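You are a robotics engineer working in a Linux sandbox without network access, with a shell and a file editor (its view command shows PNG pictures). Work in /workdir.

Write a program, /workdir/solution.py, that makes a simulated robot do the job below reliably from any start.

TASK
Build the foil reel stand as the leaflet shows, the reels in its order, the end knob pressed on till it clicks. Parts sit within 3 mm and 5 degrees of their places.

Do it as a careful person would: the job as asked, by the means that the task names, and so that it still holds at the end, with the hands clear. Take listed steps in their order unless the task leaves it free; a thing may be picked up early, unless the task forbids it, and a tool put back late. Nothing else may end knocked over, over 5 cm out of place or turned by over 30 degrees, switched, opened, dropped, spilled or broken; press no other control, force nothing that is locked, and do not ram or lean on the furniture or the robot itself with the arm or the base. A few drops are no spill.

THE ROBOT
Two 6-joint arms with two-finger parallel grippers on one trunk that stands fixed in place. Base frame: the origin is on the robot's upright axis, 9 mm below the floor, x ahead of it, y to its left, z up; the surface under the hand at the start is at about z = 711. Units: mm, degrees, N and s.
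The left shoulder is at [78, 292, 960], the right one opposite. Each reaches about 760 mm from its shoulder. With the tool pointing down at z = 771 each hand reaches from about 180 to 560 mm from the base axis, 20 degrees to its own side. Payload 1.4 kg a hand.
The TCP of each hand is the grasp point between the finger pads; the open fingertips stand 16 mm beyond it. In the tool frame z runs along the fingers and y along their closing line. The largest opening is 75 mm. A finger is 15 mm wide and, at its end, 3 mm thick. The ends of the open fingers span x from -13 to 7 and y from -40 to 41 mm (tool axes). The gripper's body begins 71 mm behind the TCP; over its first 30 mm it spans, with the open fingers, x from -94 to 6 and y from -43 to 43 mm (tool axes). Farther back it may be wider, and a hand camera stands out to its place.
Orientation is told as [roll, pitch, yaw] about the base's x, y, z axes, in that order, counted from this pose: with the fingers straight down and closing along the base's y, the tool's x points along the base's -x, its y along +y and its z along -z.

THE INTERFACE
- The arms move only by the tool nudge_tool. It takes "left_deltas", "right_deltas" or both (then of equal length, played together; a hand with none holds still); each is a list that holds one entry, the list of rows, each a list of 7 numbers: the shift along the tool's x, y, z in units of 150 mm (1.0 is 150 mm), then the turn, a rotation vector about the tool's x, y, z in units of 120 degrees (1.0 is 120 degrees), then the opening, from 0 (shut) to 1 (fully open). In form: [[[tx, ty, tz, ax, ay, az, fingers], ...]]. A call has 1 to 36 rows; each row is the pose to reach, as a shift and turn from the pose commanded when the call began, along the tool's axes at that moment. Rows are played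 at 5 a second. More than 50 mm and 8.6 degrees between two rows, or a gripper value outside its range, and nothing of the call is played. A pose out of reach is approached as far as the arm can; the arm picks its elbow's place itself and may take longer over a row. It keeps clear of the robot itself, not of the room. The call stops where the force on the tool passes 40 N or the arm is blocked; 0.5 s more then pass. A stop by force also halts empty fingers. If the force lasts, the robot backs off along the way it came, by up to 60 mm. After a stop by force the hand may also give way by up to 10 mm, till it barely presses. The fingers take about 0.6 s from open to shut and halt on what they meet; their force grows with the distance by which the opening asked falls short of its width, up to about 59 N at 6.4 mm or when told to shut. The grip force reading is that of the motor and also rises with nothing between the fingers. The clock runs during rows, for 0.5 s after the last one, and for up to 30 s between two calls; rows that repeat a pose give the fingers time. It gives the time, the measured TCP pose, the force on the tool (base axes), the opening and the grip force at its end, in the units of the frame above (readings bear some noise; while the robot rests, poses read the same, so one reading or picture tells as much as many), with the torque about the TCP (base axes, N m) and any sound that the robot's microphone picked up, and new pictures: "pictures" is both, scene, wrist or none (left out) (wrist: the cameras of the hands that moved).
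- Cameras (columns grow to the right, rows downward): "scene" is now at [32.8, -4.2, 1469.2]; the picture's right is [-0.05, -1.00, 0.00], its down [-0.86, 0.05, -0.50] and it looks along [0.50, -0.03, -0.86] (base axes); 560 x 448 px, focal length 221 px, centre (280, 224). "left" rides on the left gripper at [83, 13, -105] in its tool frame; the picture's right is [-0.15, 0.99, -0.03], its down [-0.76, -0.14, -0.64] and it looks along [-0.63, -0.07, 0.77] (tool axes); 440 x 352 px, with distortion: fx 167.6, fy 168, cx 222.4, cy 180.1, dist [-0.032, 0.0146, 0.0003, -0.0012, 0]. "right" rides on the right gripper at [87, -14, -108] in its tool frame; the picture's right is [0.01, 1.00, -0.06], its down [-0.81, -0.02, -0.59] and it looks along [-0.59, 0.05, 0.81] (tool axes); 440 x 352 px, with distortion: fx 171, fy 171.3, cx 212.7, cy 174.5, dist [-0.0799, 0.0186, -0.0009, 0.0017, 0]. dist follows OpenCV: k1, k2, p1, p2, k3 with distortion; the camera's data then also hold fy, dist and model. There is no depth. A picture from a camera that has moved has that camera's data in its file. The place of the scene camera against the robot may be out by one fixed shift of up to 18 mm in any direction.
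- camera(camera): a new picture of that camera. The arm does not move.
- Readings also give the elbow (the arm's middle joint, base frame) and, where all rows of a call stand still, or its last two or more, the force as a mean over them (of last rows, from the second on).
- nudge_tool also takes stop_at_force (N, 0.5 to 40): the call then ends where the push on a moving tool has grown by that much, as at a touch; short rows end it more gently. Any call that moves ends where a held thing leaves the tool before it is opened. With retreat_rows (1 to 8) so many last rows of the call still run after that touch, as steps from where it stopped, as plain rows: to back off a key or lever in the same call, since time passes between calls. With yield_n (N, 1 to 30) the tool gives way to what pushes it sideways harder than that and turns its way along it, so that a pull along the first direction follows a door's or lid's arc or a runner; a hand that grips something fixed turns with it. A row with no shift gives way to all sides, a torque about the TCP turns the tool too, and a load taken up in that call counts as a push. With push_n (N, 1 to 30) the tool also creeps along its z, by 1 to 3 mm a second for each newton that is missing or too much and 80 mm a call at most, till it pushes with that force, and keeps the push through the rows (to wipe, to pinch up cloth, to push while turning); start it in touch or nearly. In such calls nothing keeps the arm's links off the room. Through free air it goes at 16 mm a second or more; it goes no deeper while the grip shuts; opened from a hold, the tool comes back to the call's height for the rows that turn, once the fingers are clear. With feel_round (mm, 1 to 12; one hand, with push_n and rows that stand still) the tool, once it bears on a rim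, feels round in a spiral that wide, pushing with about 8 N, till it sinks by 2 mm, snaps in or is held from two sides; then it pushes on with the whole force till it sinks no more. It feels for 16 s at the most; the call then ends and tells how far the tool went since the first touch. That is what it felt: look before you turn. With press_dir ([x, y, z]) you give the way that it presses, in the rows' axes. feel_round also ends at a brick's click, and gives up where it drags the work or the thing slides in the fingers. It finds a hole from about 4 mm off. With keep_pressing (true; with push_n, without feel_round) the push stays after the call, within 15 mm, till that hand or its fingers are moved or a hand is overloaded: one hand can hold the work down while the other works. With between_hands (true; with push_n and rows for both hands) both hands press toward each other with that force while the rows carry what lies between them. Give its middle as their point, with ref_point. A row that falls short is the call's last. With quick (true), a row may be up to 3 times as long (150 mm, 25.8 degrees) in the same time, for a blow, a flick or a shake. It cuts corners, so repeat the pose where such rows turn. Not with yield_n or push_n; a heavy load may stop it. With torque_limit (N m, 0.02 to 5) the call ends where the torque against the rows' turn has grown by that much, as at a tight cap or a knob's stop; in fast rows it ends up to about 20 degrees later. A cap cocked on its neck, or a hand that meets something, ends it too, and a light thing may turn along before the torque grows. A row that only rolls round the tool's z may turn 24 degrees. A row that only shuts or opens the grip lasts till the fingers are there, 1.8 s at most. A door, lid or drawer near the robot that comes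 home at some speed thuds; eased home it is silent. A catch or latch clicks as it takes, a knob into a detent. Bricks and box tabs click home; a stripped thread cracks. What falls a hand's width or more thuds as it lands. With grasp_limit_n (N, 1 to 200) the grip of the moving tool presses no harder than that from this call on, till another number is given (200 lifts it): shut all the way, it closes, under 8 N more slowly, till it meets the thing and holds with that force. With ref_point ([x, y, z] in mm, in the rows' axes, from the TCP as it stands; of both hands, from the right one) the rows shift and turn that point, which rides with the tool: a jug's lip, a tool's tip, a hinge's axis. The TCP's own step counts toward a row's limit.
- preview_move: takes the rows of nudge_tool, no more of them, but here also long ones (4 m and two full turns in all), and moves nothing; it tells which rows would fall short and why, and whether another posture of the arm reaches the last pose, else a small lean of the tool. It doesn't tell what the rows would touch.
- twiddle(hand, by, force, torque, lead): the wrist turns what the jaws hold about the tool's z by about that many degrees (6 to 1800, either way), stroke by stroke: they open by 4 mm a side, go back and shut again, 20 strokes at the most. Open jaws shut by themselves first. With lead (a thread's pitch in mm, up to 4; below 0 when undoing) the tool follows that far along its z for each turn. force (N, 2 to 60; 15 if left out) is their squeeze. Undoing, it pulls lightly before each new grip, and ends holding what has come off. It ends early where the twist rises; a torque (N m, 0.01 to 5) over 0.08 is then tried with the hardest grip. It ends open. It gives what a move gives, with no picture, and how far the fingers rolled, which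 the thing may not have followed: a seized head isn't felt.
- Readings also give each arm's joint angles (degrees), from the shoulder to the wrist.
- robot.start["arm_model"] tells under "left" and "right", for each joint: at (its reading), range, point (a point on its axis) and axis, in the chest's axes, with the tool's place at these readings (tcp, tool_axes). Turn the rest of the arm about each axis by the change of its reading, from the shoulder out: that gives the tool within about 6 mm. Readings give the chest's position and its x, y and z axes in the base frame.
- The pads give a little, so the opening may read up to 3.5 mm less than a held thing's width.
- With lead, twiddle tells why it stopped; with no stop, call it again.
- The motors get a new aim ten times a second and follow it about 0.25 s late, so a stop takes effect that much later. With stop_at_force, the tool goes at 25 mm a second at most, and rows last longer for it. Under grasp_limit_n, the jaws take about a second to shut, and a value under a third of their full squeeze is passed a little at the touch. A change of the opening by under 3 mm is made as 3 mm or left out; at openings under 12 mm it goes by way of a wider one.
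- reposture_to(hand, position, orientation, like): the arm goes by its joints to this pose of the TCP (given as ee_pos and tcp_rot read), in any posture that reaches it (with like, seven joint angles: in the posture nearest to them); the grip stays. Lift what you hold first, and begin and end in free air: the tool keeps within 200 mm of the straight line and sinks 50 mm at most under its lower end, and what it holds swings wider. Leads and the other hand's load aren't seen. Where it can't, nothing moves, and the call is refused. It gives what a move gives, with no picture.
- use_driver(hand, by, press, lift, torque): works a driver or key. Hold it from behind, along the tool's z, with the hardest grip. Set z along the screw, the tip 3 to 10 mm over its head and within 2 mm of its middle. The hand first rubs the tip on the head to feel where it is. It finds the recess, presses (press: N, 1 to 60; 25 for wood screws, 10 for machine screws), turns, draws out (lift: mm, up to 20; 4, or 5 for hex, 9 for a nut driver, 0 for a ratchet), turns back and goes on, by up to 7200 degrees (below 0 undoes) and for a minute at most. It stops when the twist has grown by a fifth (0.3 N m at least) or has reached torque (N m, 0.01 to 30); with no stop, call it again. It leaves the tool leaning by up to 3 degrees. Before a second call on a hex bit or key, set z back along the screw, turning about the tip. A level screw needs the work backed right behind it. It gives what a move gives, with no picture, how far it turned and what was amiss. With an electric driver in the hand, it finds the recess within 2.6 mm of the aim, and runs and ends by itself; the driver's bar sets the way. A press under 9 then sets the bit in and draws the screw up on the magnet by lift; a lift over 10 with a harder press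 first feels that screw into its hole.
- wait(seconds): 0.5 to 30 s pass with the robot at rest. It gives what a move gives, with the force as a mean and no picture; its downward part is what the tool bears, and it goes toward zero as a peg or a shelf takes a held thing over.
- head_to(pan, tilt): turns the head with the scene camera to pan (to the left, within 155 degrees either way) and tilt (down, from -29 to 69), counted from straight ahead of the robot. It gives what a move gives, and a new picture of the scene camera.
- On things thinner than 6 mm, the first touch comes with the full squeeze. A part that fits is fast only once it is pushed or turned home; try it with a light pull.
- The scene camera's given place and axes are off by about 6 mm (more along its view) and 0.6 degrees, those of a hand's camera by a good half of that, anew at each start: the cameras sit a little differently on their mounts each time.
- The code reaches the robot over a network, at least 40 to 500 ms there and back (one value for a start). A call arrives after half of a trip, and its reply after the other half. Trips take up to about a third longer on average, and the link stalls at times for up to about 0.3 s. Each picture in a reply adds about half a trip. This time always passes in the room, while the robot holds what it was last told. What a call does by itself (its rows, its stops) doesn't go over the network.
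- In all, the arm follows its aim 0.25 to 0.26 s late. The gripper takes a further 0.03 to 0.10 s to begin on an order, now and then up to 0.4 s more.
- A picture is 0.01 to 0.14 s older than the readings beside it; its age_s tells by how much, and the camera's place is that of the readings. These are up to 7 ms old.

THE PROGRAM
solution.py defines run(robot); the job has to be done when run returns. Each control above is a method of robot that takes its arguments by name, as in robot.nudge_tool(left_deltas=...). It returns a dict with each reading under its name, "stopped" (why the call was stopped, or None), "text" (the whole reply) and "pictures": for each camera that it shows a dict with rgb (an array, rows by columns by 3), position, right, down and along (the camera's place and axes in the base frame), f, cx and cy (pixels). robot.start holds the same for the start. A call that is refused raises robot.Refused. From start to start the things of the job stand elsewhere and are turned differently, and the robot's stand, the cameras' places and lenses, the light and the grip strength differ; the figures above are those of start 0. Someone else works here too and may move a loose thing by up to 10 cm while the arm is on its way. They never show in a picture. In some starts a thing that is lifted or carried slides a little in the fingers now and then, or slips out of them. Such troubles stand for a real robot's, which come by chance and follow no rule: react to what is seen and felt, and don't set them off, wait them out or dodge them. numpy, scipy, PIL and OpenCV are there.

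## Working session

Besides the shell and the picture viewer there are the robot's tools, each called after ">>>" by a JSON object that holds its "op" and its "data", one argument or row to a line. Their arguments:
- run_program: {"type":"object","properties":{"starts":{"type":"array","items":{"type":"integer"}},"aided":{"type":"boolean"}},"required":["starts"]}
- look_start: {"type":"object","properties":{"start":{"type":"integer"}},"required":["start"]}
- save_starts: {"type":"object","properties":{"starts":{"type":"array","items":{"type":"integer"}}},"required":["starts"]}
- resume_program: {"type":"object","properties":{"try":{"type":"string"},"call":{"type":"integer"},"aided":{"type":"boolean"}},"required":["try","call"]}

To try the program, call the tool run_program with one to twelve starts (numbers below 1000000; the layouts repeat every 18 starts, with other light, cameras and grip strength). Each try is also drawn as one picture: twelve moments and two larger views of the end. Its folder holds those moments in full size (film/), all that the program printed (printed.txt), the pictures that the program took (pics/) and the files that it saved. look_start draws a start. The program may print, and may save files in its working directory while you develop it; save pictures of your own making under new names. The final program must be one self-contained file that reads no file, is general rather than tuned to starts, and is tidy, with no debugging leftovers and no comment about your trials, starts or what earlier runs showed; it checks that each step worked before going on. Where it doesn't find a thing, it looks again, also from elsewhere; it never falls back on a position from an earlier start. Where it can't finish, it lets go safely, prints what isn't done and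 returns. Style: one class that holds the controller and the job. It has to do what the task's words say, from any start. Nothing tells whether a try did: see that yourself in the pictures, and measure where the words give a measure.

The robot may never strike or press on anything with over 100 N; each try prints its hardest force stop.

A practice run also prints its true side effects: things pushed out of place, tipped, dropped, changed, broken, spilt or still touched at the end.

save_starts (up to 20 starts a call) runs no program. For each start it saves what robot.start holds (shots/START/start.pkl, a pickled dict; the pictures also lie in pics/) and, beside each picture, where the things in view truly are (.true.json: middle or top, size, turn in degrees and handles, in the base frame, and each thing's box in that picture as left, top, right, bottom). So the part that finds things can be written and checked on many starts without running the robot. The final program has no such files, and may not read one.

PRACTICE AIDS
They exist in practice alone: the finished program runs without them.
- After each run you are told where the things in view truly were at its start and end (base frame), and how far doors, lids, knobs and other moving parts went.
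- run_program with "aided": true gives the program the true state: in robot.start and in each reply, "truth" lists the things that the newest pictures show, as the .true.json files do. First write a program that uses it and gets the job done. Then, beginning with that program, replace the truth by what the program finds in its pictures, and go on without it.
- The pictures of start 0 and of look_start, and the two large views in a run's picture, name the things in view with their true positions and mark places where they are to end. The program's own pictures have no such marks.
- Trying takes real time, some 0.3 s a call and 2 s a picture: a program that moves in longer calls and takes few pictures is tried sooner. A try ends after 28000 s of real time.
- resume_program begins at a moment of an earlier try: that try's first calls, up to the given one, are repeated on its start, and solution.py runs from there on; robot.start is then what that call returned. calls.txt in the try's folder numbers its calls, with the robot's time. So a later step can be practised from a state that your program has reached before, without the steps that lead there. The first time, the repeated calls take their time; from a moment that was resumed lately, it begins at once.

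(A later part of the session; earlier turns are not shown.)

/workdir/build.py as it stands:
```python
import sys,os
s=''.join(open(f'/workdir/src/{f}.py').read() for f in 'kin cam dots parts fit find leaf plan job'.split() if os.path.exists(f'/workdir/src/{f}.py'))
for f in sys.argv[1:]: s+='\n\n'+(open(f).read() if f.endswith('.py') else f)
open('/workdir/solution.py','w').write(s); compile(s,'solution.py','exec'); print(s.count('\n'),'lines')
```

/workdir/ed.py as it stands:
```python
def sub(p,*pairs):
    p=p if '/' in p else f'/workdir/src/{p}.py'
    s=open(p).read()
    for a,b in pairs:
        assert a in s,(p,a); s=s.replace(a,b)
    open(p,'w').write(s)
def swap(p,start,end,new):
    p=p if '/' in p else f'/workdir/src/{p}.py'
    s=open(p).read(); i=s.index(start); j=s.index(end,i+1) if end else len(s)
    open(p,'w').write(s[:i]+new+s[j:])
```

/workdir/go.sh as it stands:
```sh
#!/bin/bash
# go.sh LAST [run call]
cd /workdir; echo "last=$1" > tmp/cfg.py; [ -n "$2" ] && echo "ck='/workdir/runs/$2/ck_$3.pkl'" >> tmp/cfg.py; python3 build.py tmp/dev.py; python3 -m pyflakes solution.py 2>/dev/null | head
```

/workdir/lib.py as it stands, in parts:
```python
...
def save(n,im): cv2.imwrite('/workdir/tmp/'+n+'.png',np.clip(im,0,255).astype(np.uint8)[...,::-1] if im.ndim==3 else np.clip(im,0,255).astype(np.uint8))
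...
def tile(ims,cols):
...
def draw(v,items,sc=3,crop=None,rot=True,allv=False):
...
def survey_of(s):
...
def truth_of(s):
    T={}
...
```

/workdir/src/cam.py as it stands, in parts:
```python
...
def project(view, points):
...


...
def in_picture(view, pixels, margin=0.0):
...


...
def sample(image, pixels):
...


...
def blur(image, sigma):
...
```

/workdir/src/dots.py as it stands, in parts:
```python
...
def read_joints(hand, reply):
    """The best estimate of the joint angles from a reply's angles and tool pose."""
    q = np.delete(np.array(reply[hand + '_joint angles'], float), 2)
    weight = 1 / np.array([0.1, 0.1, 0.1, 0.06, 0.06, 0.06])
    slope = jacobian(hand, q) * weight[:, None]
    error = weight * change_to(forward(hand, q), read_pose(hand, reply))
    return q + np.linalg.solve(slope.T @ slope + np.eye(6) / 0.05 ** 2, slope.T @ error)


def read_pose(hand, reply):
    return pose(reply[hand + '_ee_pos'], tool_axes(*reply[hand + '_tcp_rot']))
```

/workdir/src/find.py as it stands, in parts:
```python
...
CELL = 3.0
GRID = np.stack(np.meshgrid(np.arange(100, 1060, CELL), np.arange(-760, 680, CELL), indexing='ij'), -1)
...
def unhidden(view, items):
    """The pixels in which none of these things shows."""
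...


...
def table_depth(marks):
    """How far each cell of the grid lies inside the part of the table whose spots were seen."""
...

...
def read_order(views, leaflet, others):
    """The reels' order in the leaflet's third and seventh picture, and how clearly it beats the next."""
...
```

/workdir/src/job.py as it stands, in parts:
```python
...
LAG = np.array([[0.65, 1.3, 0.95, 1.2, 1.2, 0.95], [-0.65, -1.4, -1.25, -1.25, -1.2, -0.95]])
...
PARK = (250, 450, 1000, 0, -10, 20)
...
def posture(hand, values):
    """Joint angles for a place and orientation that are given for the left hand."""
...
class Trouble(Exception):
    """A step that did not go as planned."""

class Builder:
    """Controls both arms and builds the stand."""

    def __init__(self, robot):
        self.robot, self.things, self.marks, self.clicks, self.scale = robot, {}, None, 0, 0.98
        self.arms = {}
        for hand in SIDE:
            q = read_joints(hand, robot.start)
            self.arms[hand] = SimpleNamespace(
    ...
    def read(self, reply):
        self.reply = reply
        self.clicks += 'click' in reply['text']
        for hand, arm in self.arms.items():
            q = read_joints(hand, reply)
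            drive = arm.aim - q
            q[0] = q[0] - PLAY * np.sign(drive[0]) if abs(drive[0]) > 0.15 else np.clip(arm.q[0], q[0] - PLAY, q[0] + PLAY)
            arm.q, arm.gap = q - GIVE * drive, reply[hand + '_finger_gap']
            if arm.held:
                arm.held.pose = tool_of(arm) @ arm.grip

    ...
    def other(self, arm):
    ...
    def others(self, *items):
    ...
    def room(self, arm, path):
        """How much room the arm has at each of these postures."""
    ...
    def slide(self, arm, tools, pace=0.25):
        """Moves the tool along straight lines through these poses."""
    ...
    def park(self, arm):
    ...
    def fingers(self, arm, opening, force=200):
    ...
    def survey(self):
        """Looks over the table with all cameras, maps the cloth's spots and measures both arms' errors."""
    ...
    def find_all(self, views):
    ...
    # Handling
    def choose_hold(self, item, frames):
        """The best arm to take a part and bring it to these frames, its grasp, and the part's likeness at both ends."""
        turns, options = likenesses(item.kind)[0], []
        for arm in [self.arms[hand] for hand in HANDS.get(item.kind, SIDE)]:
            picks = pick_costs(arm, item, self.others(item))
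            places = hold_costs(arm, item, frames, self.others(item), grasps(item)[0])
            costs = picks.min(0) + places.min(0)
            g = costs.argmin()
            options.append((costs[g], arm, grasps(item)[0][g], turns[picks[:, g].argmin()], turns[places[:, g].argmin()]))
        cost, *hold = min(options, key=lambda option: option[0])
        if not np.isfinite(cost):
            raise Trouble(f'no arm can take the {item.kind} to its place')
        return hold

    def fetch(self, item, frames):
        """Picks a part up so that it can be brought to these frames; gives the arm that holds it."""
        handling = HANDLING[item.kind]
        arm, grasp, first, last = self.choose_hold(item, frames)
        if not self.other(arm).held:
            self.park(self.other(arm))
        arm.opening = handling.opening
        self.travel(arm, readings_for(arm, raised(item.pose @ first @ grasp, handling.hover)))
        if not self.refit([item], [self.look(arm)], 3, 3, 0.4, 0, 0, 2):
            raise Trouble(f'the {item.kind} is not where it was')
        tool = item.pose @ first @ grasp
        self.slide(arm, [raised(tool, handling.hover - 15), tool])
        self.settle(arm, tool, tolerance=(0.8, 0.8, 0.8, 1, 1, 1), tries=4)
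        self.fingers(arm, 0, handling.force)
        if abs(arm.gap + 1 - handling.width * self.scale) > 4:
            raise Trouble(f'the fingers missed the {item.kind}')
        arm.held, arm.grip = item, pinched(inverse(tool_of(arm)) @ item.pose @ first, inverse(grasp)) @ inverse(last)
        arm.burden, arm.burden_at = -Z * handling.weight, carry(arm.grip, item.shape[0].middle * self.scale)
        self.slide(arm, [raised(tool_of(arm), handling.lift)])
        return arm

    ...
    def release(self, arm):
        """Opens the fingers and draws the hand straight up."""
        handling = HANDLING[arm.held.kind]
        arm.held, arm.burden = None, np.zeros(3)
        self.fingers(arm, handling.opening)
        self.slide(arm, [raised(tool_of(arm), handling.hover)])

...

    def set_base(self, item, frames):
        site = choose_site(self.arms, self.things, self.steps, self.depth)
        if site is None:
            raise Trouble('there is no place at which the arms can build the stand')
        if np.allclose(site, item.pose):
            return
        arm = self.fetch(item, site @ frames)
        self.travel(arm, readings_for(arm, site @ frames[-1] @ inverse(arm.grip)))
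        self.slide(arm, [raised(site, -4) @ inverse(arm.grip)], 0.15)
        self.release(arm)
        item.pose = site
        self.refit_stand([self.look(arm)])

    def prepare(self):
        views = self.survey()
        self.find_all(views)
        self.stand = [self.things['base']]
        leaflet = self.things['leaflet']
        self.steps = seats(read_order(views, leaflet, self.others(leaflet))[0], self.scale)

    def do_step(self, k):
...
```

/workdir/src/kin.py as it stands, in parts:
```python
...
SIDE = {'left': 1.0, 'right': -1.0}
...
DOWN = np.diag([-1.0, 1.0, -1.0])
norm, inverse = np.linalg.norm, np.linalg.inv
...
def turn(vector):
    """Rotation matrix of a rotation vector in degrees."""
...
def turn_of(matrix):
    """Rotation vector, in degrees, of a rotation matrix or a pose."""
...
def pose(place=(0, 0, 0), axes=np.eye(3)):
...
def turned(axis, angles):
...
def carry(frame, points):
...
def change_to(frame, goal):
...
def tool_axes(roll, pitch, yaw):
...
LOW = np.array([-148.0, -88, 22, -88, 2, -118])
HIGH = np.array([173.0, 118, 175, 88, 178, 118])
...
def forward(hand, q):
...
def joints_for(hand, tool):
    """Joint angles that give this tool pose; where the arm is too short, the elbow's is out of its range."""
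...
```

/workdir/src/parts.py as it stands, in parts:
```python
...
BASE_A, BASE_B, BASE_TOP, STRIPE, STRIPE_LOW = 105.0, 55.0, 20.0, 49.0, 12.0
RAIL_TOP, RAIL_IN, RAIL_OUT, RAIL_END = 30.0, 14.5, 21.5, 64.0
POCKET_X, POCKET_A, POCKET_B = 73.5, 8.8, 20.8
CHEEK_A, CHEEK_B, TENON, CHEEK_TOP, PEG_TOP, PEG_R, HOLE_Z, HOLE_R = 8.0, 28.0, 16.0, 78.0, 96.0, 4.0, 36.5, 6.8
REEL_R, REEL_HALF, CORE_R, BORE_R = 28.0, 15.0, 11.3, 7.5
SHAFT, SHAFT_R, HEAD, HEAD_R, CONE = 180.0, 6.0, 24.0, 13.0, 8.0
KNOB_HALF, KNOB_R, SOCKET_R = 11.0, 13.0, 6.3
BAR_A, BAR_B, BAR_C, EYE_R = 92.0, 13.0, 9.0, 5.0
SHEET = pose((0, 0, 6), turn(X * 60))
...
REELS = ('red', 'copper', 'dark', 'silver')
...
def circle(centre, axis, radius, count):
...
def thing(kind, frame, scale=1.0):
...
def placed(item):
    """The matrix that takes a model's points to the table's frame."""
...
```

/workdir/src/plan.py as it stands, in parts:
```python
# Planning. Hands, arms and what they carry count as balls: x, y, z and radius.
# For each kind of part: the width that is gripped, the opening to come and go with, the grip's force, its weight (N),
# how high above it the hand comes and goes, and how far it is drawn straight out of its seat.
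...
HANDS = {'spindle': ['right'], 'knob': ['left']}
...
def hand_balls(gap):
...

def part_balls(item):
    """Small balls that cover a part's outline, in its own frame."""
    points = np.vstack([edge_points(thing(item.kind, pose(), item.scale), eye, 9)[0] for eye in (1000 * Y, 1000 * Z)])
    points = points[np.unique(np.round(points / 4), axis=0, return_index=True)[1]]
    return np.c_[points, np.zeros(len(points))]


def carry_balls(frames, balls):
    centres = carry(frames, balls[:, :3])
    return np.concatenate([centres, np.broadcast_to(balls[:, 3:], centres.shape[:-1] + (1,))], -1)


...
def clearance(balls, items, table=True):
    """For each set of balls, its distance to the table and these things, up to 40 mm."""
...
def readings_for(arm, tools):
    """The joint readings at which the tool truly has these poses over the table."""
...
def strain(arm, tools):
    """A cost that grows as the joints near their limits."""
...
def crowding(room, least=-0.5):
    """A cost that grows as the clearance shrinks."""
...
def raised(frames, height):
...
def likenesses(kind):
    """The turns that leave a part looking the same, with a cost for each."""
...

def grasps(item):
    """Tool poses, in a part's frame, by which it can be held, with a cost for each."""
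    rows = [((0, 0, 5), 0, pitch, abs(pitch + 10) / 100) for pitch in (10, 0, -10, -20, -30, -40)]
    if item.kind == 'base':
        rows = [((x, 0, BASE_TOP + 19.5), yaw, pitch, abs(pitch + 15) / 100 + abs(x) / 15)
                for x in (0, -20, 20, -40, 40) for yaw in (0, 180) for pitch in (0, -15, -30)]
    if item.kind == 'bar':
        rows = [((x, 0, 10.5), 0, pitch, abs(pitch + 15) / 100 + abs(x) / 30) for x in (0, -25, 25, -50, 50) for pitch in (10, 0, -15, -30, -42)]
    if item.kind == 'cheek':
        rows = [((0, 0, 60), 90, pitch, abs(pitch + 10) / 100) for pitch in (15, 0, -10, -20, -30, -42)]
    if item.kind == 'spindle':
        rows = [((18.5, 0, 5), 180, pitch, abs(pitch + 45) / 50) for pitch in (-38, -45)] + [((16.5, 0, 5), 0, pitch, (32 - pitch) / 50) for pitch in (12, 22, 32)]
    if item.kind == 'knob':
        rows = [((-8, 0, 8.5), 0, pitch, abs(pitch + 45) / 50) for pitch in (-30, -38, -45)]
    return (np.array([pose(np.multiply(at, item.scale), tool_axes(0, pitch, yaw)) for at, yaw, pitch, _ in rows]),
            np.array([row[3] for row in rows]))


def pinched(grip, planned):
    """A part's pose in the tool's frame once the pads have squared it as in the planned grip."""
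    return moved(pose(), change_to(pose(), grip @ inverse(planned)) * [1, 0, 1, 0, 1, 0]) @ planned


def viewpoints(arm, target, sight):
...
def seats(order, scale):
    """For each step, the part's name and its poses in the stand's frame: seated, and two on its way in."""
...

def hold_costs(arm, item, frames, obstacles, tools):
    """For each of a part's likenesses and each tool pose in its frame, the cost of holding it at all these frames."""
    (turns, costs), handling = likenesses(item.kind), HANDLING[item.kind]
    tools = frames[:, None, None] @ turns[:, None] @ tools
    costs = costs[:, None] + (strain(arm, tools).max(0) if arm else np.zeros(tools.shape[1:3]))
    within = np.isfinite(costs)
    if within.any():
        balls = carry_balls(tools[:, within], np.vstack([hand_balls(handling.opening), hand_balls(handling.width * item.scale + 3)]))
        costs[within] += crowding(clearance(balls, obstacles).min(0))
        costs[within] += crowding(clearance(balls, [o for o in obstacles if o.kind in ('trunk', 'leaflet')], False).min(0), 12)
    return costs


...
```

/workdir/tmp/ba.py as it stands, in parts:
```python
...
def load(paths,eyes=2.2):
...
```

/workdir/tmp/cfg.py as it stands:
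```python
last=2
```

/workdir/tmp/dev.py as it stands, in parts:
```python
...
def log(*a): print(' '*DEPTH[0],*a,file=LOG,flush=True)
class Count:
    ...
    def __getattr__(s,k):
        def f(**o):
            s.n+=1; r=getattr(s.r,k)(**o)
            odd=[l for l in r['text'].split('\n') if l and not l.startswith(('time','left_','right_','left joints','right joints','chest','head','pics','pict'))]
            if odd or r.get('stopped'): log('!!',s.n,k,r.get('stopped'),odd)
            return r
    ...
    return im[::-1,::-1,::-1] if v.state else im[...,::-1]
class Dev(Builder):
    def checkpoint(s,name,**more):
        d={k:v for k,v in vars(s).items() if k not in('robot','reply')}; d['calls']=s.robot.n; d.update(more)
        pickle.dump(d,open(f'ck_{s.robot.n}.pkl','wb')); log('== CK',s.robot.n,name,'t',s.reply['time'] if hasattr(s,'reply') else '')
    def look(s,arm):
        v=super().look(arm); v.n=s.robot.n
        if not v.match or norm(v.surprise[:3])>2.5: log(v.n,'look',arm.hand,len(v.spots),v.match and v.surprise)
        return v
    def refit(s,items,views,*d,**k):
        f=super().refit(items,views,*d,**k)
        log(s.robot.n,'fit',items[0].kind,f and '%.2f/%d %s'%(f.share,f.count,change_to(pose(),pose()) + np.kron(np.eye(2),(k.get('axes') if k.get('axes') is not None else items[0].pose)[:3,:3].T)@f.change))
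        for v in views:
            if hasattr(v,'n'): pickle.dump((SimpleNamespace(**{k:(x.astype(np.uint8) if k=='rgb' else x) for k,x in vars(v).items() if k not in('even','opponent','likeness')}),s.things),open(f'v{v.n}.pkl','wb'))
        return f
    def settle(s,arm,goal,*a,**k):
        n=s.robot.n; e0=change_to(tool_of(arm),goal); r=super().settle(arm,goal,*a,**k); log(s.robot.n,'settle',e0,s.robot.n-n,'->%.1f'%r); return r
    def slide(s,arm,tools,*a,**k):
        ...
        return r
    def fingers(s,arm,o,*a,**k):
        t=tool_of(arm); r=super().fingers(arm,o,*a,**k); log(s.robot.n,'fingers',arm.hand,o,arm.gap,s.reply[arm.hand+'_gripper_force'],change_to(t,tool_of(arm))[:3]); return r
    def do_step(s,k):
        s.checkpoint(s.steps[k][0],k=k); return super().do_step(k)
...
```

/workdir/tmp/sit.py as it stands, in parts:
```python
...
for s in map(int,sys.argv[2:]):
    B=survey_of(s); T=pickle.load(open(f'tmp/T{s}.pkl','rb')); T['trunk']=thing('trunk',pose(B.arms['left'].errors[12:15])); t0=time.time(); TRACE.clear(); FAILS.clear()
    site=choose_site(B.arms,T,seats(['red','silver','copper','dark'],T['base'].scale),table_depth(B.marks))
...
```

```bash
cd /workdir && python3 - <<'E'
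from ed import *
swap('plan','# For each kind of part','HANDS','''# For each kind of part: the grip's force, its weight (N), how high above it the hand comes and goes,
# and how far it is drawn straight out of its seat.
HANDLING = {'base': (200, 2.8, 55, 25), 'cheek': (200, 0.5, 68, 35), 'spindle': (200, 1.6, 45, 30), 'knob': (200, 0.1, 45, 25),
            'bar': (200, 0.5, 45, 35), **dict.fromkeys(REELS, (15, 0.6, 70, 30))}
HANDLING = {kind: SimpleNamespace(**dict(zip(('force', 'weight', 'hover', 'lift'), row))) for kind, row in HANDLING.items()}
SPARE_OPENING = 15.0
''')
swap('plan','def grasps','def pinched','''def grasps(item):
    """The ways to hold a part: the tool's poses in its frame, the widths that are gripped, and their costs."""
    rows = [((0, 0, 5), 0, pitch, 2 * REEL_R, abs(pitch + 10) / 100) for pitch in (20, 10, 0, -10, -20, -30, -40)]
    if item.kind == 'base':
        wall = BASE_A - POCKET_X - POCKET_A
        rows = [((x, 0, BASE_TOP + 18.5), yaw, pitch, 2 * RAIL_OUT, abs(pitch + 15) / 100 + abs(x) / 20)
                for x, yaw, pitch in product((0, -20, 20), (0, 180), (15, 0, -15, -30))]
        rows += [((s * (BASE_A - wall / 2), 0, BASE_TOP + 3), yaw, pitch, wall, 1.5) for s, yaw, pitch in product((-1, 1), (-90, 90), (-10, -25, -40))]
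    if item.kind == 'bar':
        rows = [((x, 0, 10.5), 0, pitch, 2 * BAR_B, abs(pitch + 15) / 100 + abs(x) / 30)
                for x, pitch in product((0, -25, 25, -50, 50), (25, 10, 0, -15, -30, -42))]
    if item.kind == 'cheek':
        rows = [((0, 0, 60), 90, pitch, 2 * CHEEK_A, abs(pitch + 15) / 100) for pitch in (25, 10, -5, -15, -25, -35, -48)]
    if item.kind == 'spindle':
        rows = [((18.5, 0, 5), 180, pitch, 2 * HEAD_R, (pitch + 70) / 50) for pitch in (-38, -45)]
        rows += [((16.5, 0, 5), 0, pitch, 2 * HEAD_R, (32 - pitch) / 50) for pitch in (12, 22, 32)]
    if item.kind == 'knob':
        rows = [((-8, 0, 8.5), 0, pitch, 2 * KNOB_R, (pitch + 45) / 50) for pitch in (-30, -38, -45)]
    return SimpleNamespace(tools=np.array([pose(np.multiply(at, item.scale), tool_axes(0, pitch, yaw)) for at, yaw, pitch, _, _ in rows]),
                           widths=np.array([row[3] * item.scale for row in rows]), costs=np.array([row[4] for row in rows]))


''')
swap('plan','def hold_costs',None,'''def grasp_balls(width):
    return np.vstack([hand_balls(width + SPARE_OPENING), hand_balls(width + 3)])


def hold_costs(arm, item, frames, obstacles):
    """For each of a part's likenesses and each grasp, the cost of holding it at all these frames."""
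    (turns, costs), holds = likenesses(item.kind), grasps(item)
    tools = frames[:, None, None] @ turns[:, None] @ holds.tools
    costs = costs[:, None] + holds.costs / 2 + (strain(arm, tools).max(0) if arm else 0)
    within = np.isfinite(costs)
    if within.any():
        balls = carry_balls(tools[:, within], np.array([grasp_balls(width) for width in holds.widths])[np.nonzero(within)[1]])
        costs[within] += crowding(clearance(balls, [other for other in obstacles if other is not item]).min(0))
        costs[within] += crowding(clearance(balls, [other for other in obstacles if other.kind in ('trunk', 'leaflet')], False).min(0), 12)
    return costs


def pick_costs(arm, item, frame, obstacles):
    return hold_costs(arm, item, np.array([frame, raised(frame, HANDLING[item.kind].hover)]), obstacles)


def free_places(item, obstacles, depth, yaws):
    """Poses on the table at which a thing has room, and their costs."""
    rows = np.array(list(product(range(240, 620, 20), range(-440, 441, 20), [item.pose[2, 3]], yaws)))
    places = pose(rows[:, :3]) @ turned(Z, rows[:, 3])
    outline = carry_balls(places, part_balls(item, 25))
    inside = sample(depth, (outline[..., 1::-1] - GRID[0, 0, ::-1]) / CELL).min(1)
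    costs = crowding(np.minimum(clearance(outline, [other for other in obstacles if other is not item], False), inside) / 3, 4)
    return places[np.isfinite(costs)], costs[np.isfinite(costs)]


def move_costs(arms, item, start, places, obstacles):
    """For each place, the cost of bringing a thing there from its start in one grip."""
    holds, least = likenesses(item.kind)[0][:, None] @ grasps(item).tools, np.full(len(places), np.inf)
    for arm in arms.values():
        picks = pick_costs(arm, item, start, obstacles).min(0)
        for g in np.nonzero(np.isfinite(picks))[0]:
            tools = places[:, None] @ holds[:, g]
            least = np.minimum(least, picks[g] + np.maximum(strain(arm, tools), strain(arm, raised(tools, 55))).min(1))
    return least


def choose_site(arms, things, steps, depth):
    """The cost and the base's pose at which all these steps are easiest."""
    base = things['base']
    sites, totals = free_places(base, things.values(), depth, range(-130, -49, 10))
    totals = np.r_[0, totals + 1 + np.minimum(move_costs(arms, base, base.pose, sites, things.values()), 3)]
    sites = np.concatenate([base.pose[None], sites])
    built, waiting, choices = [thing('base', pose(), base.scale)], [item for item in things.values() if item is not base], []
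    for name, frames in steps:
        item = things[name]
        waiting, turns, holds = [other for other in waiting if other is not item], likenesses(item.kind)[0], grasps(item)
        tools = frames[::2, None, None] @ turns[:, None] @ holds.tools
        own, options = hold_costs(None, item, frames, built), []
        for arm in [arms[hand] for hand in HANDS.get(item.kind, SIDE)]:
            picks = pick_costs(arm, item, item.pose, waiting)
            options += [(own[k, g] + picks[:, g].min() + strain(arm, sites[:, None] @ tools[:, k, g]).max(1), tools[:, k, g],
                         item.pose @ turns[picks[:, g].argmin()] @ holds.tools[g]) for k, g in np.argwhere(np.isfinite(own + picks.min(0)))]
        costs = np.array([option[0] for option in options] or [np.full(len(sites), np.inf)])
        totals = totals + costs.min(0)
        choices.append((grasp_balls(holds.widths[0]), options, costs, list(built), waiting))
        built.append(thing(item.kind, frames[0], base.scale))
    for index in np.argsort(totals)[:np.isfinite(totals).sum()]:
        for balls, options, costs, built, waiting in choices:
            _, tools, pick = options[costs[:, index].argmin()]
            if min(clearance(carry_balls(sites[index] @ tools, balls), waiting, False).min(),
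                   clearance(carry_balls(inverse(sites[index]) @ pick, balls), built, False)) < 14:
                break
        else:
            TRACE.append([c[2][:, index].min() for c in choices])
            return totals[index], sites[index]
    return np.inf, None

TRACE=[]
''')
sub('plan',("def part_balls(item):","def part_balls(item, spacing=9):"),("eye, 9)[0]","eye, spacing)[0]"),("np.round(points / 4)","np.round(2 * points / spacing)"),
("balls[:, :3])\n    return np.concatenate([centres, np.broadcast_to(balls[:, 3:]","balls[..., :3])\n    return np.concatenate([centres, np.broadcast_to(balls[..., 3:]"))
swap('job','    def choose_hold','    def fetch','''    def choose_hold(self, item, frames):
        """The best arm to take a part and bring it to these frames, its grasp, and the part's likeness at both ends."""
        turns, holds, options = likenesses(item.kind)[0], grasps(item), []
        for arm in [self.arms[hand] for hand in HANDS.get(item.kind, SIDE)]:
            picks, places = pick_costs(arm, item, item.pose, self.others()), hold_costs(arm, item, frames, self.others())
            costs = picks.min(0) + places.min(0)
            g = costs.argmin()
            options.append((costs[g], arm, holds.tools[g], holds.widths[g], turns[picks[:, g].argmin()], turns[places[:, g].argmin()]))
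        cost, *hold = min(options, key=lambda option: option[0])
        if not np.isfinite(cost):
            raise Trouble(f'no arm can take the {item.kind} to its place')
        return hold

''')
swap('job','    def set_base','    def prepare','''    def shift(self, item, place):
        """Sets a thing down at another place on the table."""
        hover = raised(place, HANDLING[item.kind].hover)
        arm = self.fetch(item, np.array([place, hover]))
        self.travel(arm, readings_for(arm, raised(place, 30) @ inverse(arm.grip)))
        self.slide(arm, [raised(place, -4) @ inverse(arm.grip)], 0.15)
        self.release(arm)
        item.pose = place
        if not self.refit([item], [self.look(arm)], 4, 4, 0.3, 0, 0, 2.5):
            raise Trouble(f'the {item.kind} is not where it was put')

    def set_base(self, base, _):
        """Brings the base, green edge to the robot, to where both arms can build on it; the top bar makes way."""
        bar = self.things['bar']
        cost, site = choose_site(self.arms, self.things, self.steps[1:-1], self.depth)
        free_cost, free_site = choose_site(self.arms, {name: item for name, item in self.things.items() if item is not bar}, self.steps[1:-1], self.depth)
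        if free_cost + 2 < cost:
            site, reserved = free_site, [thing('base', free_site @ pose(X * x), self.scale) for x in (0, -170)]
            places, costs = free_places(bar, self.others() + reserved, self.depth, range(0, 180, 20))
            costs += move_costs(self.arms, bar, bar.pose, places, self.others()) + norm(places[:, :2, 3] - site[:2, 3], axis=1) / 500
            self.shift(bar, cheapest(places, costs))
        if site is None:
            raise Trouble('there is no place at which the arms can build the stand')
        if move_costs(self.arms, base, base.pose, site[None], self.others())[0] > 3 and not np.allclose(site, base.pose):
            places, costs = free_places(base, self.others(), self.depth, range(0, 360, 30))
            self.shift(base, cheapest(places, costs + sum(move_costs(self.arms, base, end, places, self.others()) for end in (base.pose, site))))
        if not np.allclose(site, base.pose):
            self.shift(base, site)

''')
sub('job',("arm, grasp, first, last","arm, grasp, width, first, last"),("arm.opening = handling.opening","arm.opening = width + SPARE_OPENING"),("handling.width * self.scale","width"),
("self.fingers(arm, handling.opening)","self.fingers(arm, min(75, arm.gap + SPARE_OPENING))"),
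('''class Builder:''','''def cheapest(places, costs):
    if not np.isfinite(costs).any():
        raise Trouble('there is no free place within reach')
    return places[costs.argmin()]


class Builder:'''))
E
cat > tmp/dry.py <<'E'
from lib import *
import traceback
class Fake:
    def __init__(s): s.cmd={h:forward(h,posture(h,PARK)) for h in SIDE}; s.q={h:posture(h,PARK) for h in SIDE}; s.gap=dict.fromkeys(SIDE,75.); s.n=0; s.t=0
    def reply(s):
        r=dict(text='',stopped=None,time=s.t)
        for h,q in s.q.items():
            T=forward(h,q); r.update({h+'_joint angles':np.insert(q,2,0),h+'_ee_pos':T[:3,3],h+'_tcp_rot':Rotation.from_matrix(T[:3,:3]@DOWN).as_euler('xyz',degrees=True),h+'_finger_gap':s.gap[h],h+'_force':np.zeros(3)})
        return r
    def nudge_tool(s,**o):
        s.n+=1
        for h in SIDE:
            if h+'_deltas' in o:
                R=np.array(o[h+'_deltas'][0]); C=s.cmd[h]@pose(R[:,:3]*150,turn(R[:,3:6]*120)); d=change_to(np.concatenate([s.cmd[h][None],C[:-1]]),C)
                assert len(R)<=36 and norm(d[:,:3],axis=1).max()<50 and norm(d[:,3:],axis=1).max()<8.6 and 0<=R[0,6]<=1
                for a in joints_for(h,C): s.q[h]=np.clip(s.q[h],a-LAG[0]*[.7,1,1,.93,.93,.93],a-LAG[1]*[.7,1,1,.93,.93,.93])
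                s.cmd[h]=C[-1]; s.gap[h]=R[-1,6]*75 or s.w[h]
        s.t+=len(R)*.2+.7
        return s.reply()
    def reposture_to(s,hand,**o): s.q[hand]=np.delete(o['like'],2); s.cmd[hand]=forward(hand,s.q[hand]); return s.reply()
class Dry(Builder):
    def look(s,arm): s.looks+=1; return None
    def refit(s,items,views,*d,**k): return SimpleNamespace(change=np.zeros(6),share=1,count=50,spread=np.zeros((6,6)))
    def choose_hold(s,item,*a):
        r=super().choose_hold(item,*a); s.robot.w[r[0].hand]=r[2]; s.out.append('%s:%s%d'%(item.kind[:3],r[0].hand[0],round(-np.degrees(np.arcsin(r[1][2,0])))*-1)+('e' if item.kind=='base' and r[2]<30 else '')); return r
    def settle(s,*a,**k): return 0
    def observe(s,*a):
        r=super().observe(*a); s.out+=[] if r else ['NOVIEW']; return r
    def glide(s,routes,*a,**k):
        for h,r in routes.items():
            m=np.minimum(np.array(r)-LOW,HIGH-np.array(r)).min()
            if m<2: s.out.append('LIM%.0f'%m)
        return super().glide(routes,*a,**k)
    def travel(s,arm,goal):
        r=s.room(arm,goal[None])[0]
        if r<6: s.out.append('ROOM%.0f'%r)
        return super().travel(arm,goal)
for h in HANDLING.values(): h.weight=0
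for n in map(int,sys.argv[2:]):
    B=survey_of(n); b=Dry.__new__(Dry); b.robot=Fake(); b.robot.w={}; b.things=pickle.load(open(f'tmp/T{n}.pkl','rb')); b.things['trunk']=thing('trunk',pose(B.arms['left'].errors[12:15]))
    b.arms=B.arms; b.depth=table_depth(B.marks); b.scale=b.things['base'].scale; b.stand=[b.things['base']]; b.clicks=0; b.looks=0; b.out=[]; t0=time.time()
    for h,a in b.arms.items(): vars(a).update(q=posture(h,PARK),aim=posture(h,PARK),sure=True,burden=np.zeros(3),burden_at=np.zeros(3),lag=LAG.copy(),kick=np.ones((2,6)))
    b.steps=seats(['red','silver','copper','dark'] if n%2 else ['copper','silver','red','dark'],b.scale)
    try:
        for k in range(int(sys.argv[1])+1): b.do_step(k)
    except Trouble as e: b.out.append('TROUBLE '+str(e))
    site=b.stand[0].pose; print(n,'%d,%d,%d'%(*site[:2,3],turn_of(site)[2]),*b.out,'| %d calls %ds cpu %d'%(b.robot.n,b.robot.t,time.time()-t0))
E
./py tmp/dry.py 6 $(seq 0 8) > tmp/o1 2>&1 & ./py tmp/dry.py 6 $(seq 9 17) > tmp/o2 2>&1; wait; cat tmp/o1 tmp/o2
```

```text
0 480,-40,-109 bas:r-30 che:l-35 che:l-35 cop:l0 dar:l10 red:r-20 sil:l-20 | 73 calls 175s cpu 4
1 374,-297,-96 che:r-35 che:r-35 red:r0 dar:r-10 cop:r-10 sil:r-30 | 61 calls 148s cpu 5
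2 500,0,-89 bas:r-40e bas:r-30 che:l-35 che:l-25 cop:l0 dar:r-30 red:r-20 sil:l-20 | 80 calls 192s cpu 5
3 480,140,-70 bas:l0 che:l-25 che:l-15 red:l0 dar:l-10 cop:l-10 sil:l-10 | 70 calls 164s cpu 4
4 440,-120,-100 bas:r-15 che:l-48 che:l-35 cop:r-10 dar:r-10 red:r-10 sil:r-30 | 71 calls 163s cpu 4
5 540,-60,-100 bas:r-30 che:l-48 che:l-35 red:l-10 dar:r-40 cop:r-20 sil:r-40 | 70 calls 165s cpu 4
6 520,-60,-109 bas:r-30 che:l-35 che:l-35 cop:l-10 dar:r-30 red:r-20 sil:l-10 | 71 calls 164s cpu 3
7 480,140,-70 bas:l-30 bas:l-25e che:l-25 che:l-15 red:l0 dar:l-10 cop:l-10 sil:l-10 | 76 calls 173s cpu 6
8 548,-322,-82 TROUBLE there is no place at which the arms can build the stand | 0 calls 0s cpu 2
9 480,20,-89 bas:l-30 che:l-35 che:l-25 red:l0 dar:r-40 cop:l-20 sil:l-10 | 71 calls 172s cpu 6
10 540,60,-89 bas:r-40e bas:l-25e che:l-35 che:l-25 cop:l0 dar:l10 red:l-30 sil:l-10 | 79 calls 189s cpu 8
11 460,140,-70 bas:l0 che:l-25 che:l-15 red:l0 dar:l-10 cop:l-10 sil:l-10 | 69 calls 158s cpu 4
12 420,-300,-100 bas:r-15 che:r-48 che:r-35 cop:r0 dar:r0 red:r-10 sil:r-30 | 69 calls 167s cpu 4
13 562,-138,-12 TROUBLE no arm can take the base to its place | 0 calls 0s cpu 2
14 440,-60,-100 bas:r-15 che:l-35 che:l-25 cop:l0 dar:r-20 red:r-10 sil:l-20 | 71 calls 165s cpu 4
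15 420,-120,-109 bas:r-15 bas:r-15 che:l-35 che:l-35 red:r-10 dar:r-40 cop:r-20 sil:l-20 | 80 calls 195s cpu 5
16 460,-140,-109 bas:r-15 che:l-48 che:l-35 cop:r-10 dar:r-30 red:r-10 sil:r-30 | 70 calls 161s cpu 4
17 420,-40,-89 bas:r-15 che:l-35 che:l-15 red:l0 dar:r-30 cop:r-10 sil:l-10 | 71 calls 166s cpu 4
```

```bash
cd /workdir && ./go.sh 6
```

```text
1543 lines
```

>>> {"op": "run_program", "data": {
  "starts": [17]
}}

```text
start 17: the program ran to its end; ended at 79 s after 30 calls; force stops 0; side effects: reel base is still touched; picture: runs/016_start17/film.png
truly, at the start (base frame, mm): reel stand base middle [499.0, -58.0, 707.0], turned -80.0 degrees; stand cheek middle [466.0, 203.0, 750.0], turned -90.0 degrees; stand cheek middle [468.0, 136.0, 750.0], turned -92.0 degrees; copper foil reel middle [312.0, 118.0, 726.0], turned -114.0 degrees; silver foil reel middle [311.0, 242.0, 726.0], turned 85.0 degrees; red foil reel middle [312.0, 56.0, 726.0], turned -114.0 degrees; dark foil reel middle [311.0, 180.0, 726.0], turned -118.0 degrees; steel spindle middle [285.0, -280.0, 713.0], turned -1.0 degrees; top bar middle [417.0, -330.0, 701.0], turned -16.0 degrees; blue end knob middle [283.0, -77.0, 709.0], turned -90.0 degrees; leaflet middle [692.0, -127.0, 834.0], turned -92.0 degrees
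truly, at the end (base frame, mm): reel stand base middle [498.0, -59.0, 707.0], turned -80.0 degrees; stand cheek middle [466.0, 203.0, 750.0], turned -90.0 degrees; stand cheek middle [468.0, 136.0, 750.0], turned -92.0 degrees; copper foil reel middle [312.0, 118.0, 726.0], turned -114.0 degrees; silver foil reel middle [311.0, 242.0, 726.0], turned 85.0 degrees; red foil reel middle [312.0, 56.0, 726.0], turned -114.0 degrees; dark foil reel middle [311.0, 180.0, 726.0], turned -118.0 degrees; steel spindle middle [285.0, -280.0, 713.0], turned -1.0 degrees; top bar middle [417.0, -330.0, 701.0], turned -16.0 degrees; blue end knob middle [283.0, -77.0, 709.0], turned -90.0 degrees; leaflet middle [692.0, -127.0, 834.0], turned -92.0 degrees
failed
```

```bash
cd /workdir && ./lg
```

```text
runs/016_start17
 !! 6 camera None ['taken']
 !! 7 camera None ['taken']
 !! 9 camera None ['taken']
 !! 10 camera None ['taken']
 !! 12 camera None ['taken']
 !! 13 camera None ['taken']
 !! 15 camera None ['taken']
 !! 16 camera None ['taken']
 !! 18 camera None ['taken']
 !! 19 camera None ['taken']
 !! 21 camera None ['taken']
 !! 22 camera None ['taken']
 ['copper', 'dark', 'red', 'silver'] 0.952
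 == CK 22 base t 33.3
 !! 25 camera None ['taken']
 25 fit base 0.97/311 [0 0.1 0.7 0 0 0 ]
 26 slide [-1 1.1 2.6 0.5 -0.1 0.4]
 29 settle [-0.9 -1.2 -2.6 0 0.5 -0.4] 3 ->1.2
 30 fingers right 0 45.6 52.6 [1.1 0.7 0 ]
 ", line 1539, in run
 for k in range(first,min(len(b.steps),cfg['last']+1)): b.do_step(k)
 ~~~~~~~~~^^^
 File "solution.py", line 1530, in do_step
 s.checkpoint(s.steps[k][0],k=k); return super().do_step(k)
 ~~~~~~~~~~~~~~~^^^
 File "solution.py", line 1484, in do_step
 getattr(self, 'set_reel' if item.kind in REELS else 'set_' + item.kind)(item, frames)
 ~~~~~~~~~~~~~~~~~~~~~~~~~~~~~~~~~~~~~~~~~~~~~~~~~~~~~~~~~~~~~~~~~~~~~~~^^^^^^^^^^^^^^
 File "solution.py", line 1472, in set_base
 self.shift(base, site)
 ~~~~~~~~~~^^^^^^^^^^^^
 File "solution.py", line 1448, in shift
 arm = self.fetch(item, np.array([place, hover]))
 File "solution.py", line 1376, in fetch
 raise Trouble(f'the fingers missed the {item.kind}')
<run_path>.Trouble: the fingers missed the base
```

```bash
cd /workdir && sed -i "s/('time',/('time','taken',/" tmp/dev.py && cat > vw.py <<'E'
from lib import *
# vw.py RUN scale crop n[:name] ...
d=sorted(glob.glob('runs/*'+sys.argv[1].strip('-')+'*'))[-1]; sc=float(sys.argv[2]); crop=int(sys.argv[3]); ims=[]
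for a in sys.argv[4:]:
    n,_,name=a.partition(':'); raw=n.endswith('r'); v,T=pickle.load(open(f'{d}/v{n.strip("r")}.pkl','rb'))
    I=[t for k,t in T.items() if name and k.startswith(name.replace('_',' '))][:1]; I+=[t for t in T.values() if not any(t is i for i in I)]
    im=cv2.resize(v.rgb,None,fx=sc,fy=sc,interpolation=cv2.INTER_CUBIC) if raw else draw(v,I,sc,rot=False)
    if crop:
        c=((project(v,I[0].pose[:3,3]) if name else v.centre)*sc).astype(int); c=np.clip(c,crop//2,np.array(im.shape[1::-1])-crop//2); im=im[c[1]-crop//2:c[1]+crop//2,c[0]-crop//2:c[0]+crop//2]
    im=np.ascontiguousarray(im); cv2.putText(im,n,(3,14),0,.5,(255,0,0),1); ims.append(im)
save('a',tile(ims,min(len(ims),max(1,1500//ims[0].shape[1]))))
E
./py vw.py 016 2.5 0 25; grep -v "^ *$" runs/016_start17/calls.txt | tail -3
```

```text
28 75.7 s nudge_tool
29 76.9 s nudge_tool
30 78.9 s nudge_tool
```

View /workdir/tmp/a.png

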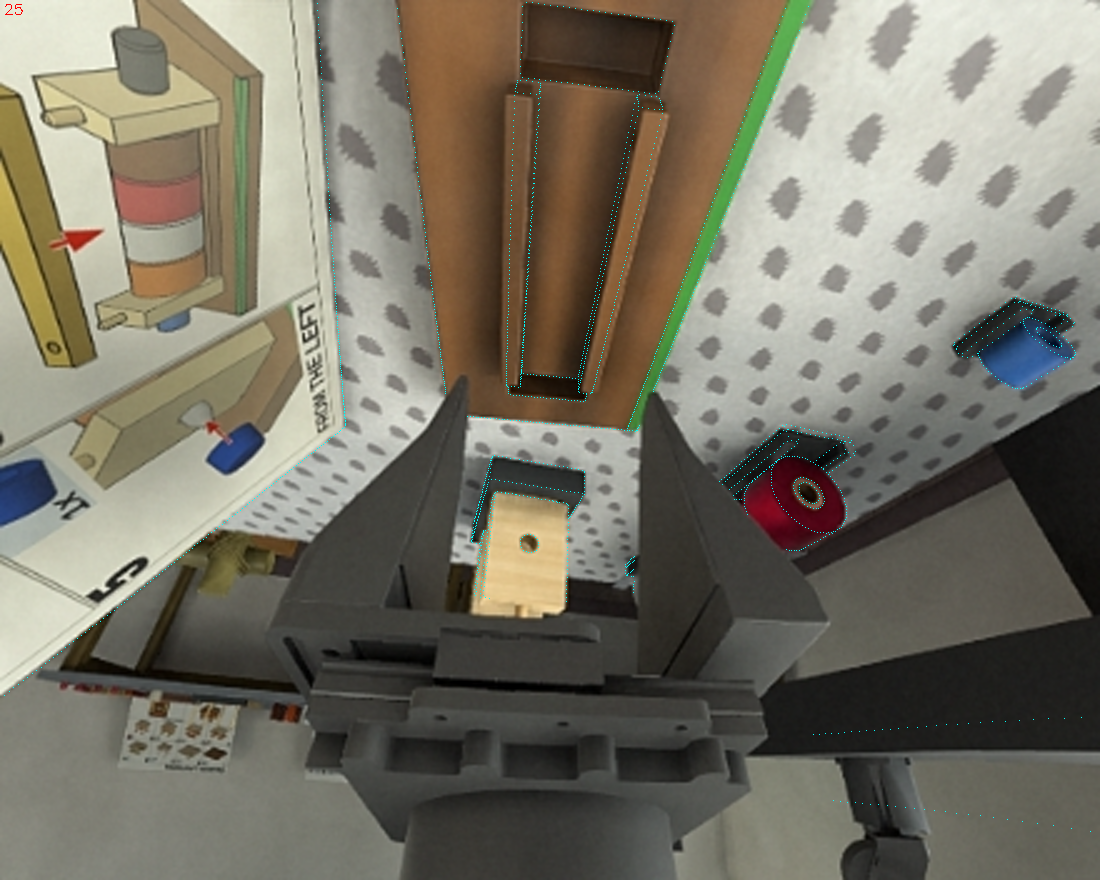

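```bash
cd /workdir && cat > tmp/t.py <<'E'
from lib import *
ims=[]
for s in (17,0,3,9,12,1):
    B=survey_of(s); T=pickle.load(open(f'tmp/T{s}.pkl','rb')); b=T['base']; tr=truth_of(s); print(s,round(b.scale,3),[tr[n]['size'] for n in ('reel stand base','red foil reel','stand cheek')])
    # y-z section: sum of |d/dy| of the picture averaged along x, over all views
    y,z,x=np.meshgrid(np.arange(-35,35,.125),np.arange(42,12,-.125),np.arange(-40,41,8.)); P=np.stack([x,y,z],-1); acc=0
    for v in B.views:
        c=carry(b.pose,[[-40,0,25],[40,0,25],[0,30,25],[0,-30,25]]); p=project(v,c)
        if not in_picture(v,p,5).all() or sample(unhidden(v,v.hands+[t for t in T.values() if t is not b]),p).min()<.9 or norm(v.pose[:3,3]-c.mean(0))>420: continue
        g=sample(v.even,project(v,carry(placed(b),P.reshape(P.shape[0],-1,3)))).reshape(*P.shape[:3],3).mean((2,3)); acc=acc+np.abs(np.gradient(blur(g,3),axis=1))
    im=np.ascontiguousarray(np.repeat((acc/acc.max()*255)[...,None],3,2).astype(np.uint8))
    for yy in range(-30,31,5):
        for zz in range(15,41,5): cv2.circle(im,((yy+35)*8,(42-zz)*8),2,(255,0,0) if yy%10==0 and zz%10==0 else (0,200,255),-1)
    ims.append(im)
save('a',tile(ims,2))
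E
./py tmp/t.py
```

```text
17 0.952 [[201.0, 105.0, 29.0], [54.0, 54.0, 29.0], [15.0, 54.0, 107.0]]
0 0.983 [[207.0, 109.0, 30.0], [55.0, 55.0, 30.0], [16.0, 55.0, 111.0]]
3 0.98 [[207.0, 108.0, 30.0], [55.0, 55.0, 30.0], [16.0, 55.0, 110.0]]
9 0.985 [[208.0, 109.0, 30.0], [56.0, 56.0, 30.0], [16.0, 56.0, 111.0]]
12 0.99 [[209.0, 109.0, 30.0], [56.0, 56.0, 30.0], [16.0, 56.0, 111.0]]
1 0.933 [[197.0, 103.0, 28.0], [52.0, 52.0, 28.0], [15.0, 52.0, 105.0]]
```

View /workdir/tmp/a.png

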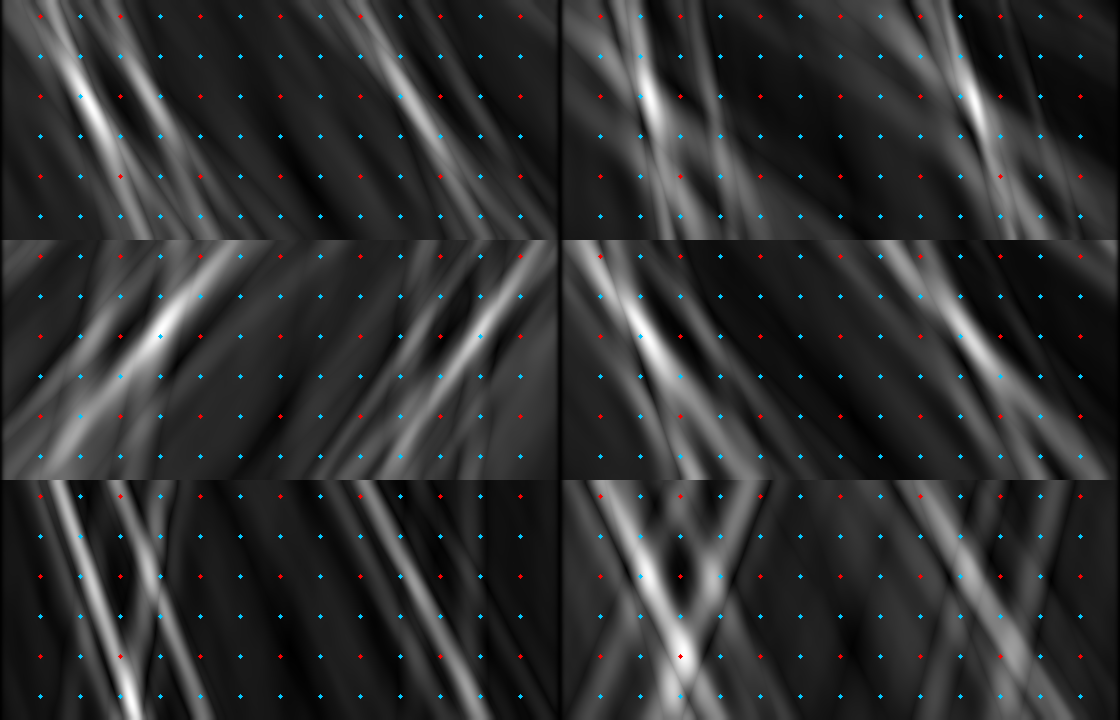

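```bash
cd /workdir && python3 - <<'E'
from ed import *
sub('parts',("30.0, 14.5, 21.5, 64.0","30.0, 16.0, 24.0, 64.0"))
swap('job','    def prepare','    def do_step','''    def read_leaflet(self):
        """The reels' order, read from close by."""
        leaflet, views = self.things['leaflet'], []
        sheet = placed(leaflet) @ SHEET
        for aside in (0, 0.5, -0.5):
            views += self.observe(list(self.arms.values()), carry(sheet, (50, 75, 0)), sheet[:3, :3] @ (aside, 0, -1))
            self.refit([leaflet], views, 3, 3, 1, 0.5, 0.5, 1)
            order, margin = read_order(views, leaflet, self.others(leaflet))
            if margin > 0.5:
                return order
        raise Trouble("the leaflet can't be read")

    def prepare(self):
        self.find_all(self.survey())
        self.stand = [self.things['base']]
        for arm in self.arms.values():
            self.park(arm)
        self.steps = seats(self.read_leaflet(), self.scale)

''')
sub('/workdir/tmp/dev.py',("class Dev(","_ro=read_order\ndef read_order(*a):\n    r=_ro(*a); log('order',r); return r\nclass Dev("))
E
./go.sh 6
```

```text
1558 lines
```

>>> {"op": "run_program", "data": {
  "starts": [17]
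}}

```text
start 17: the program ran to its end; ended at 401 s after 250 calls; force stops 0; side effects: none; picture: runs/017_start17/film.png
truly, at the start (base frame, mm): reel stand base middle [499.0, -58.0, 707.0], turned -80.0 degrees; stand cheek middle [466.0, 203.0, 750.0], turned -90.0 degrees; stand cheek middle [468.0, 136.0, 750.0], turned -92.0 degrees; copper foil reel middle [312.0, 118.0, 726.0], turned -114.0 degrees; silver foil reel middle [311.0, 242.0, 726.0], turned 85.0 degrees; red foil reel middle [312.0, 56.0, 726.0], turned -114.0 degrees; dark foil reel middle [311.0, 180.0, 726.0], turned -118.0 degrees; steel spindle middle [285.0, -280.0, 713.0], turned -1.0 degrees; top bar middle [417.0, -330.0, 701.0], turned -16.0 degrees; blue end knob middle [283.0, -77.0, 709.0], turned -90.0 degrees; leaflet middle [692.0, -127.0, 834.0], turned -92.0 degrees
truly, at the end (base frame, mm): reel stand base middle [429.0, -26.0, 707.0], turned -88.0 degrees; stand cheek middle [431.0, -97.0, 750.0], turned -88.0 degrees; stand cheek middle [428.0, 45.0, 750.0], turned -88.0 degrees; copper foil reel middle [428.0, 23.0, 743.0], turned 2.0 degrees; silver foil reel middle [429.0, -7.0, 743.0], turned 1.0 degrees; red foil reel middle [430.0, -46.0, 743.0], turned 2.0 degrees; dark foil reel middle [430.0, -75.0, 743.0], turned 2.0 degrees; steel spindle middle [285.0, -280.0, 713.0], turned -1.0 degrees; top bar middle [417.0, -330.0, 701.0], turned -16.0 degrees; blue end knob middle [283.0, -77.0, 709.0], turned -90.0 degrees; leaflet middle [692.0, -127.0, 834.0], turned -92.0 degrees
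```

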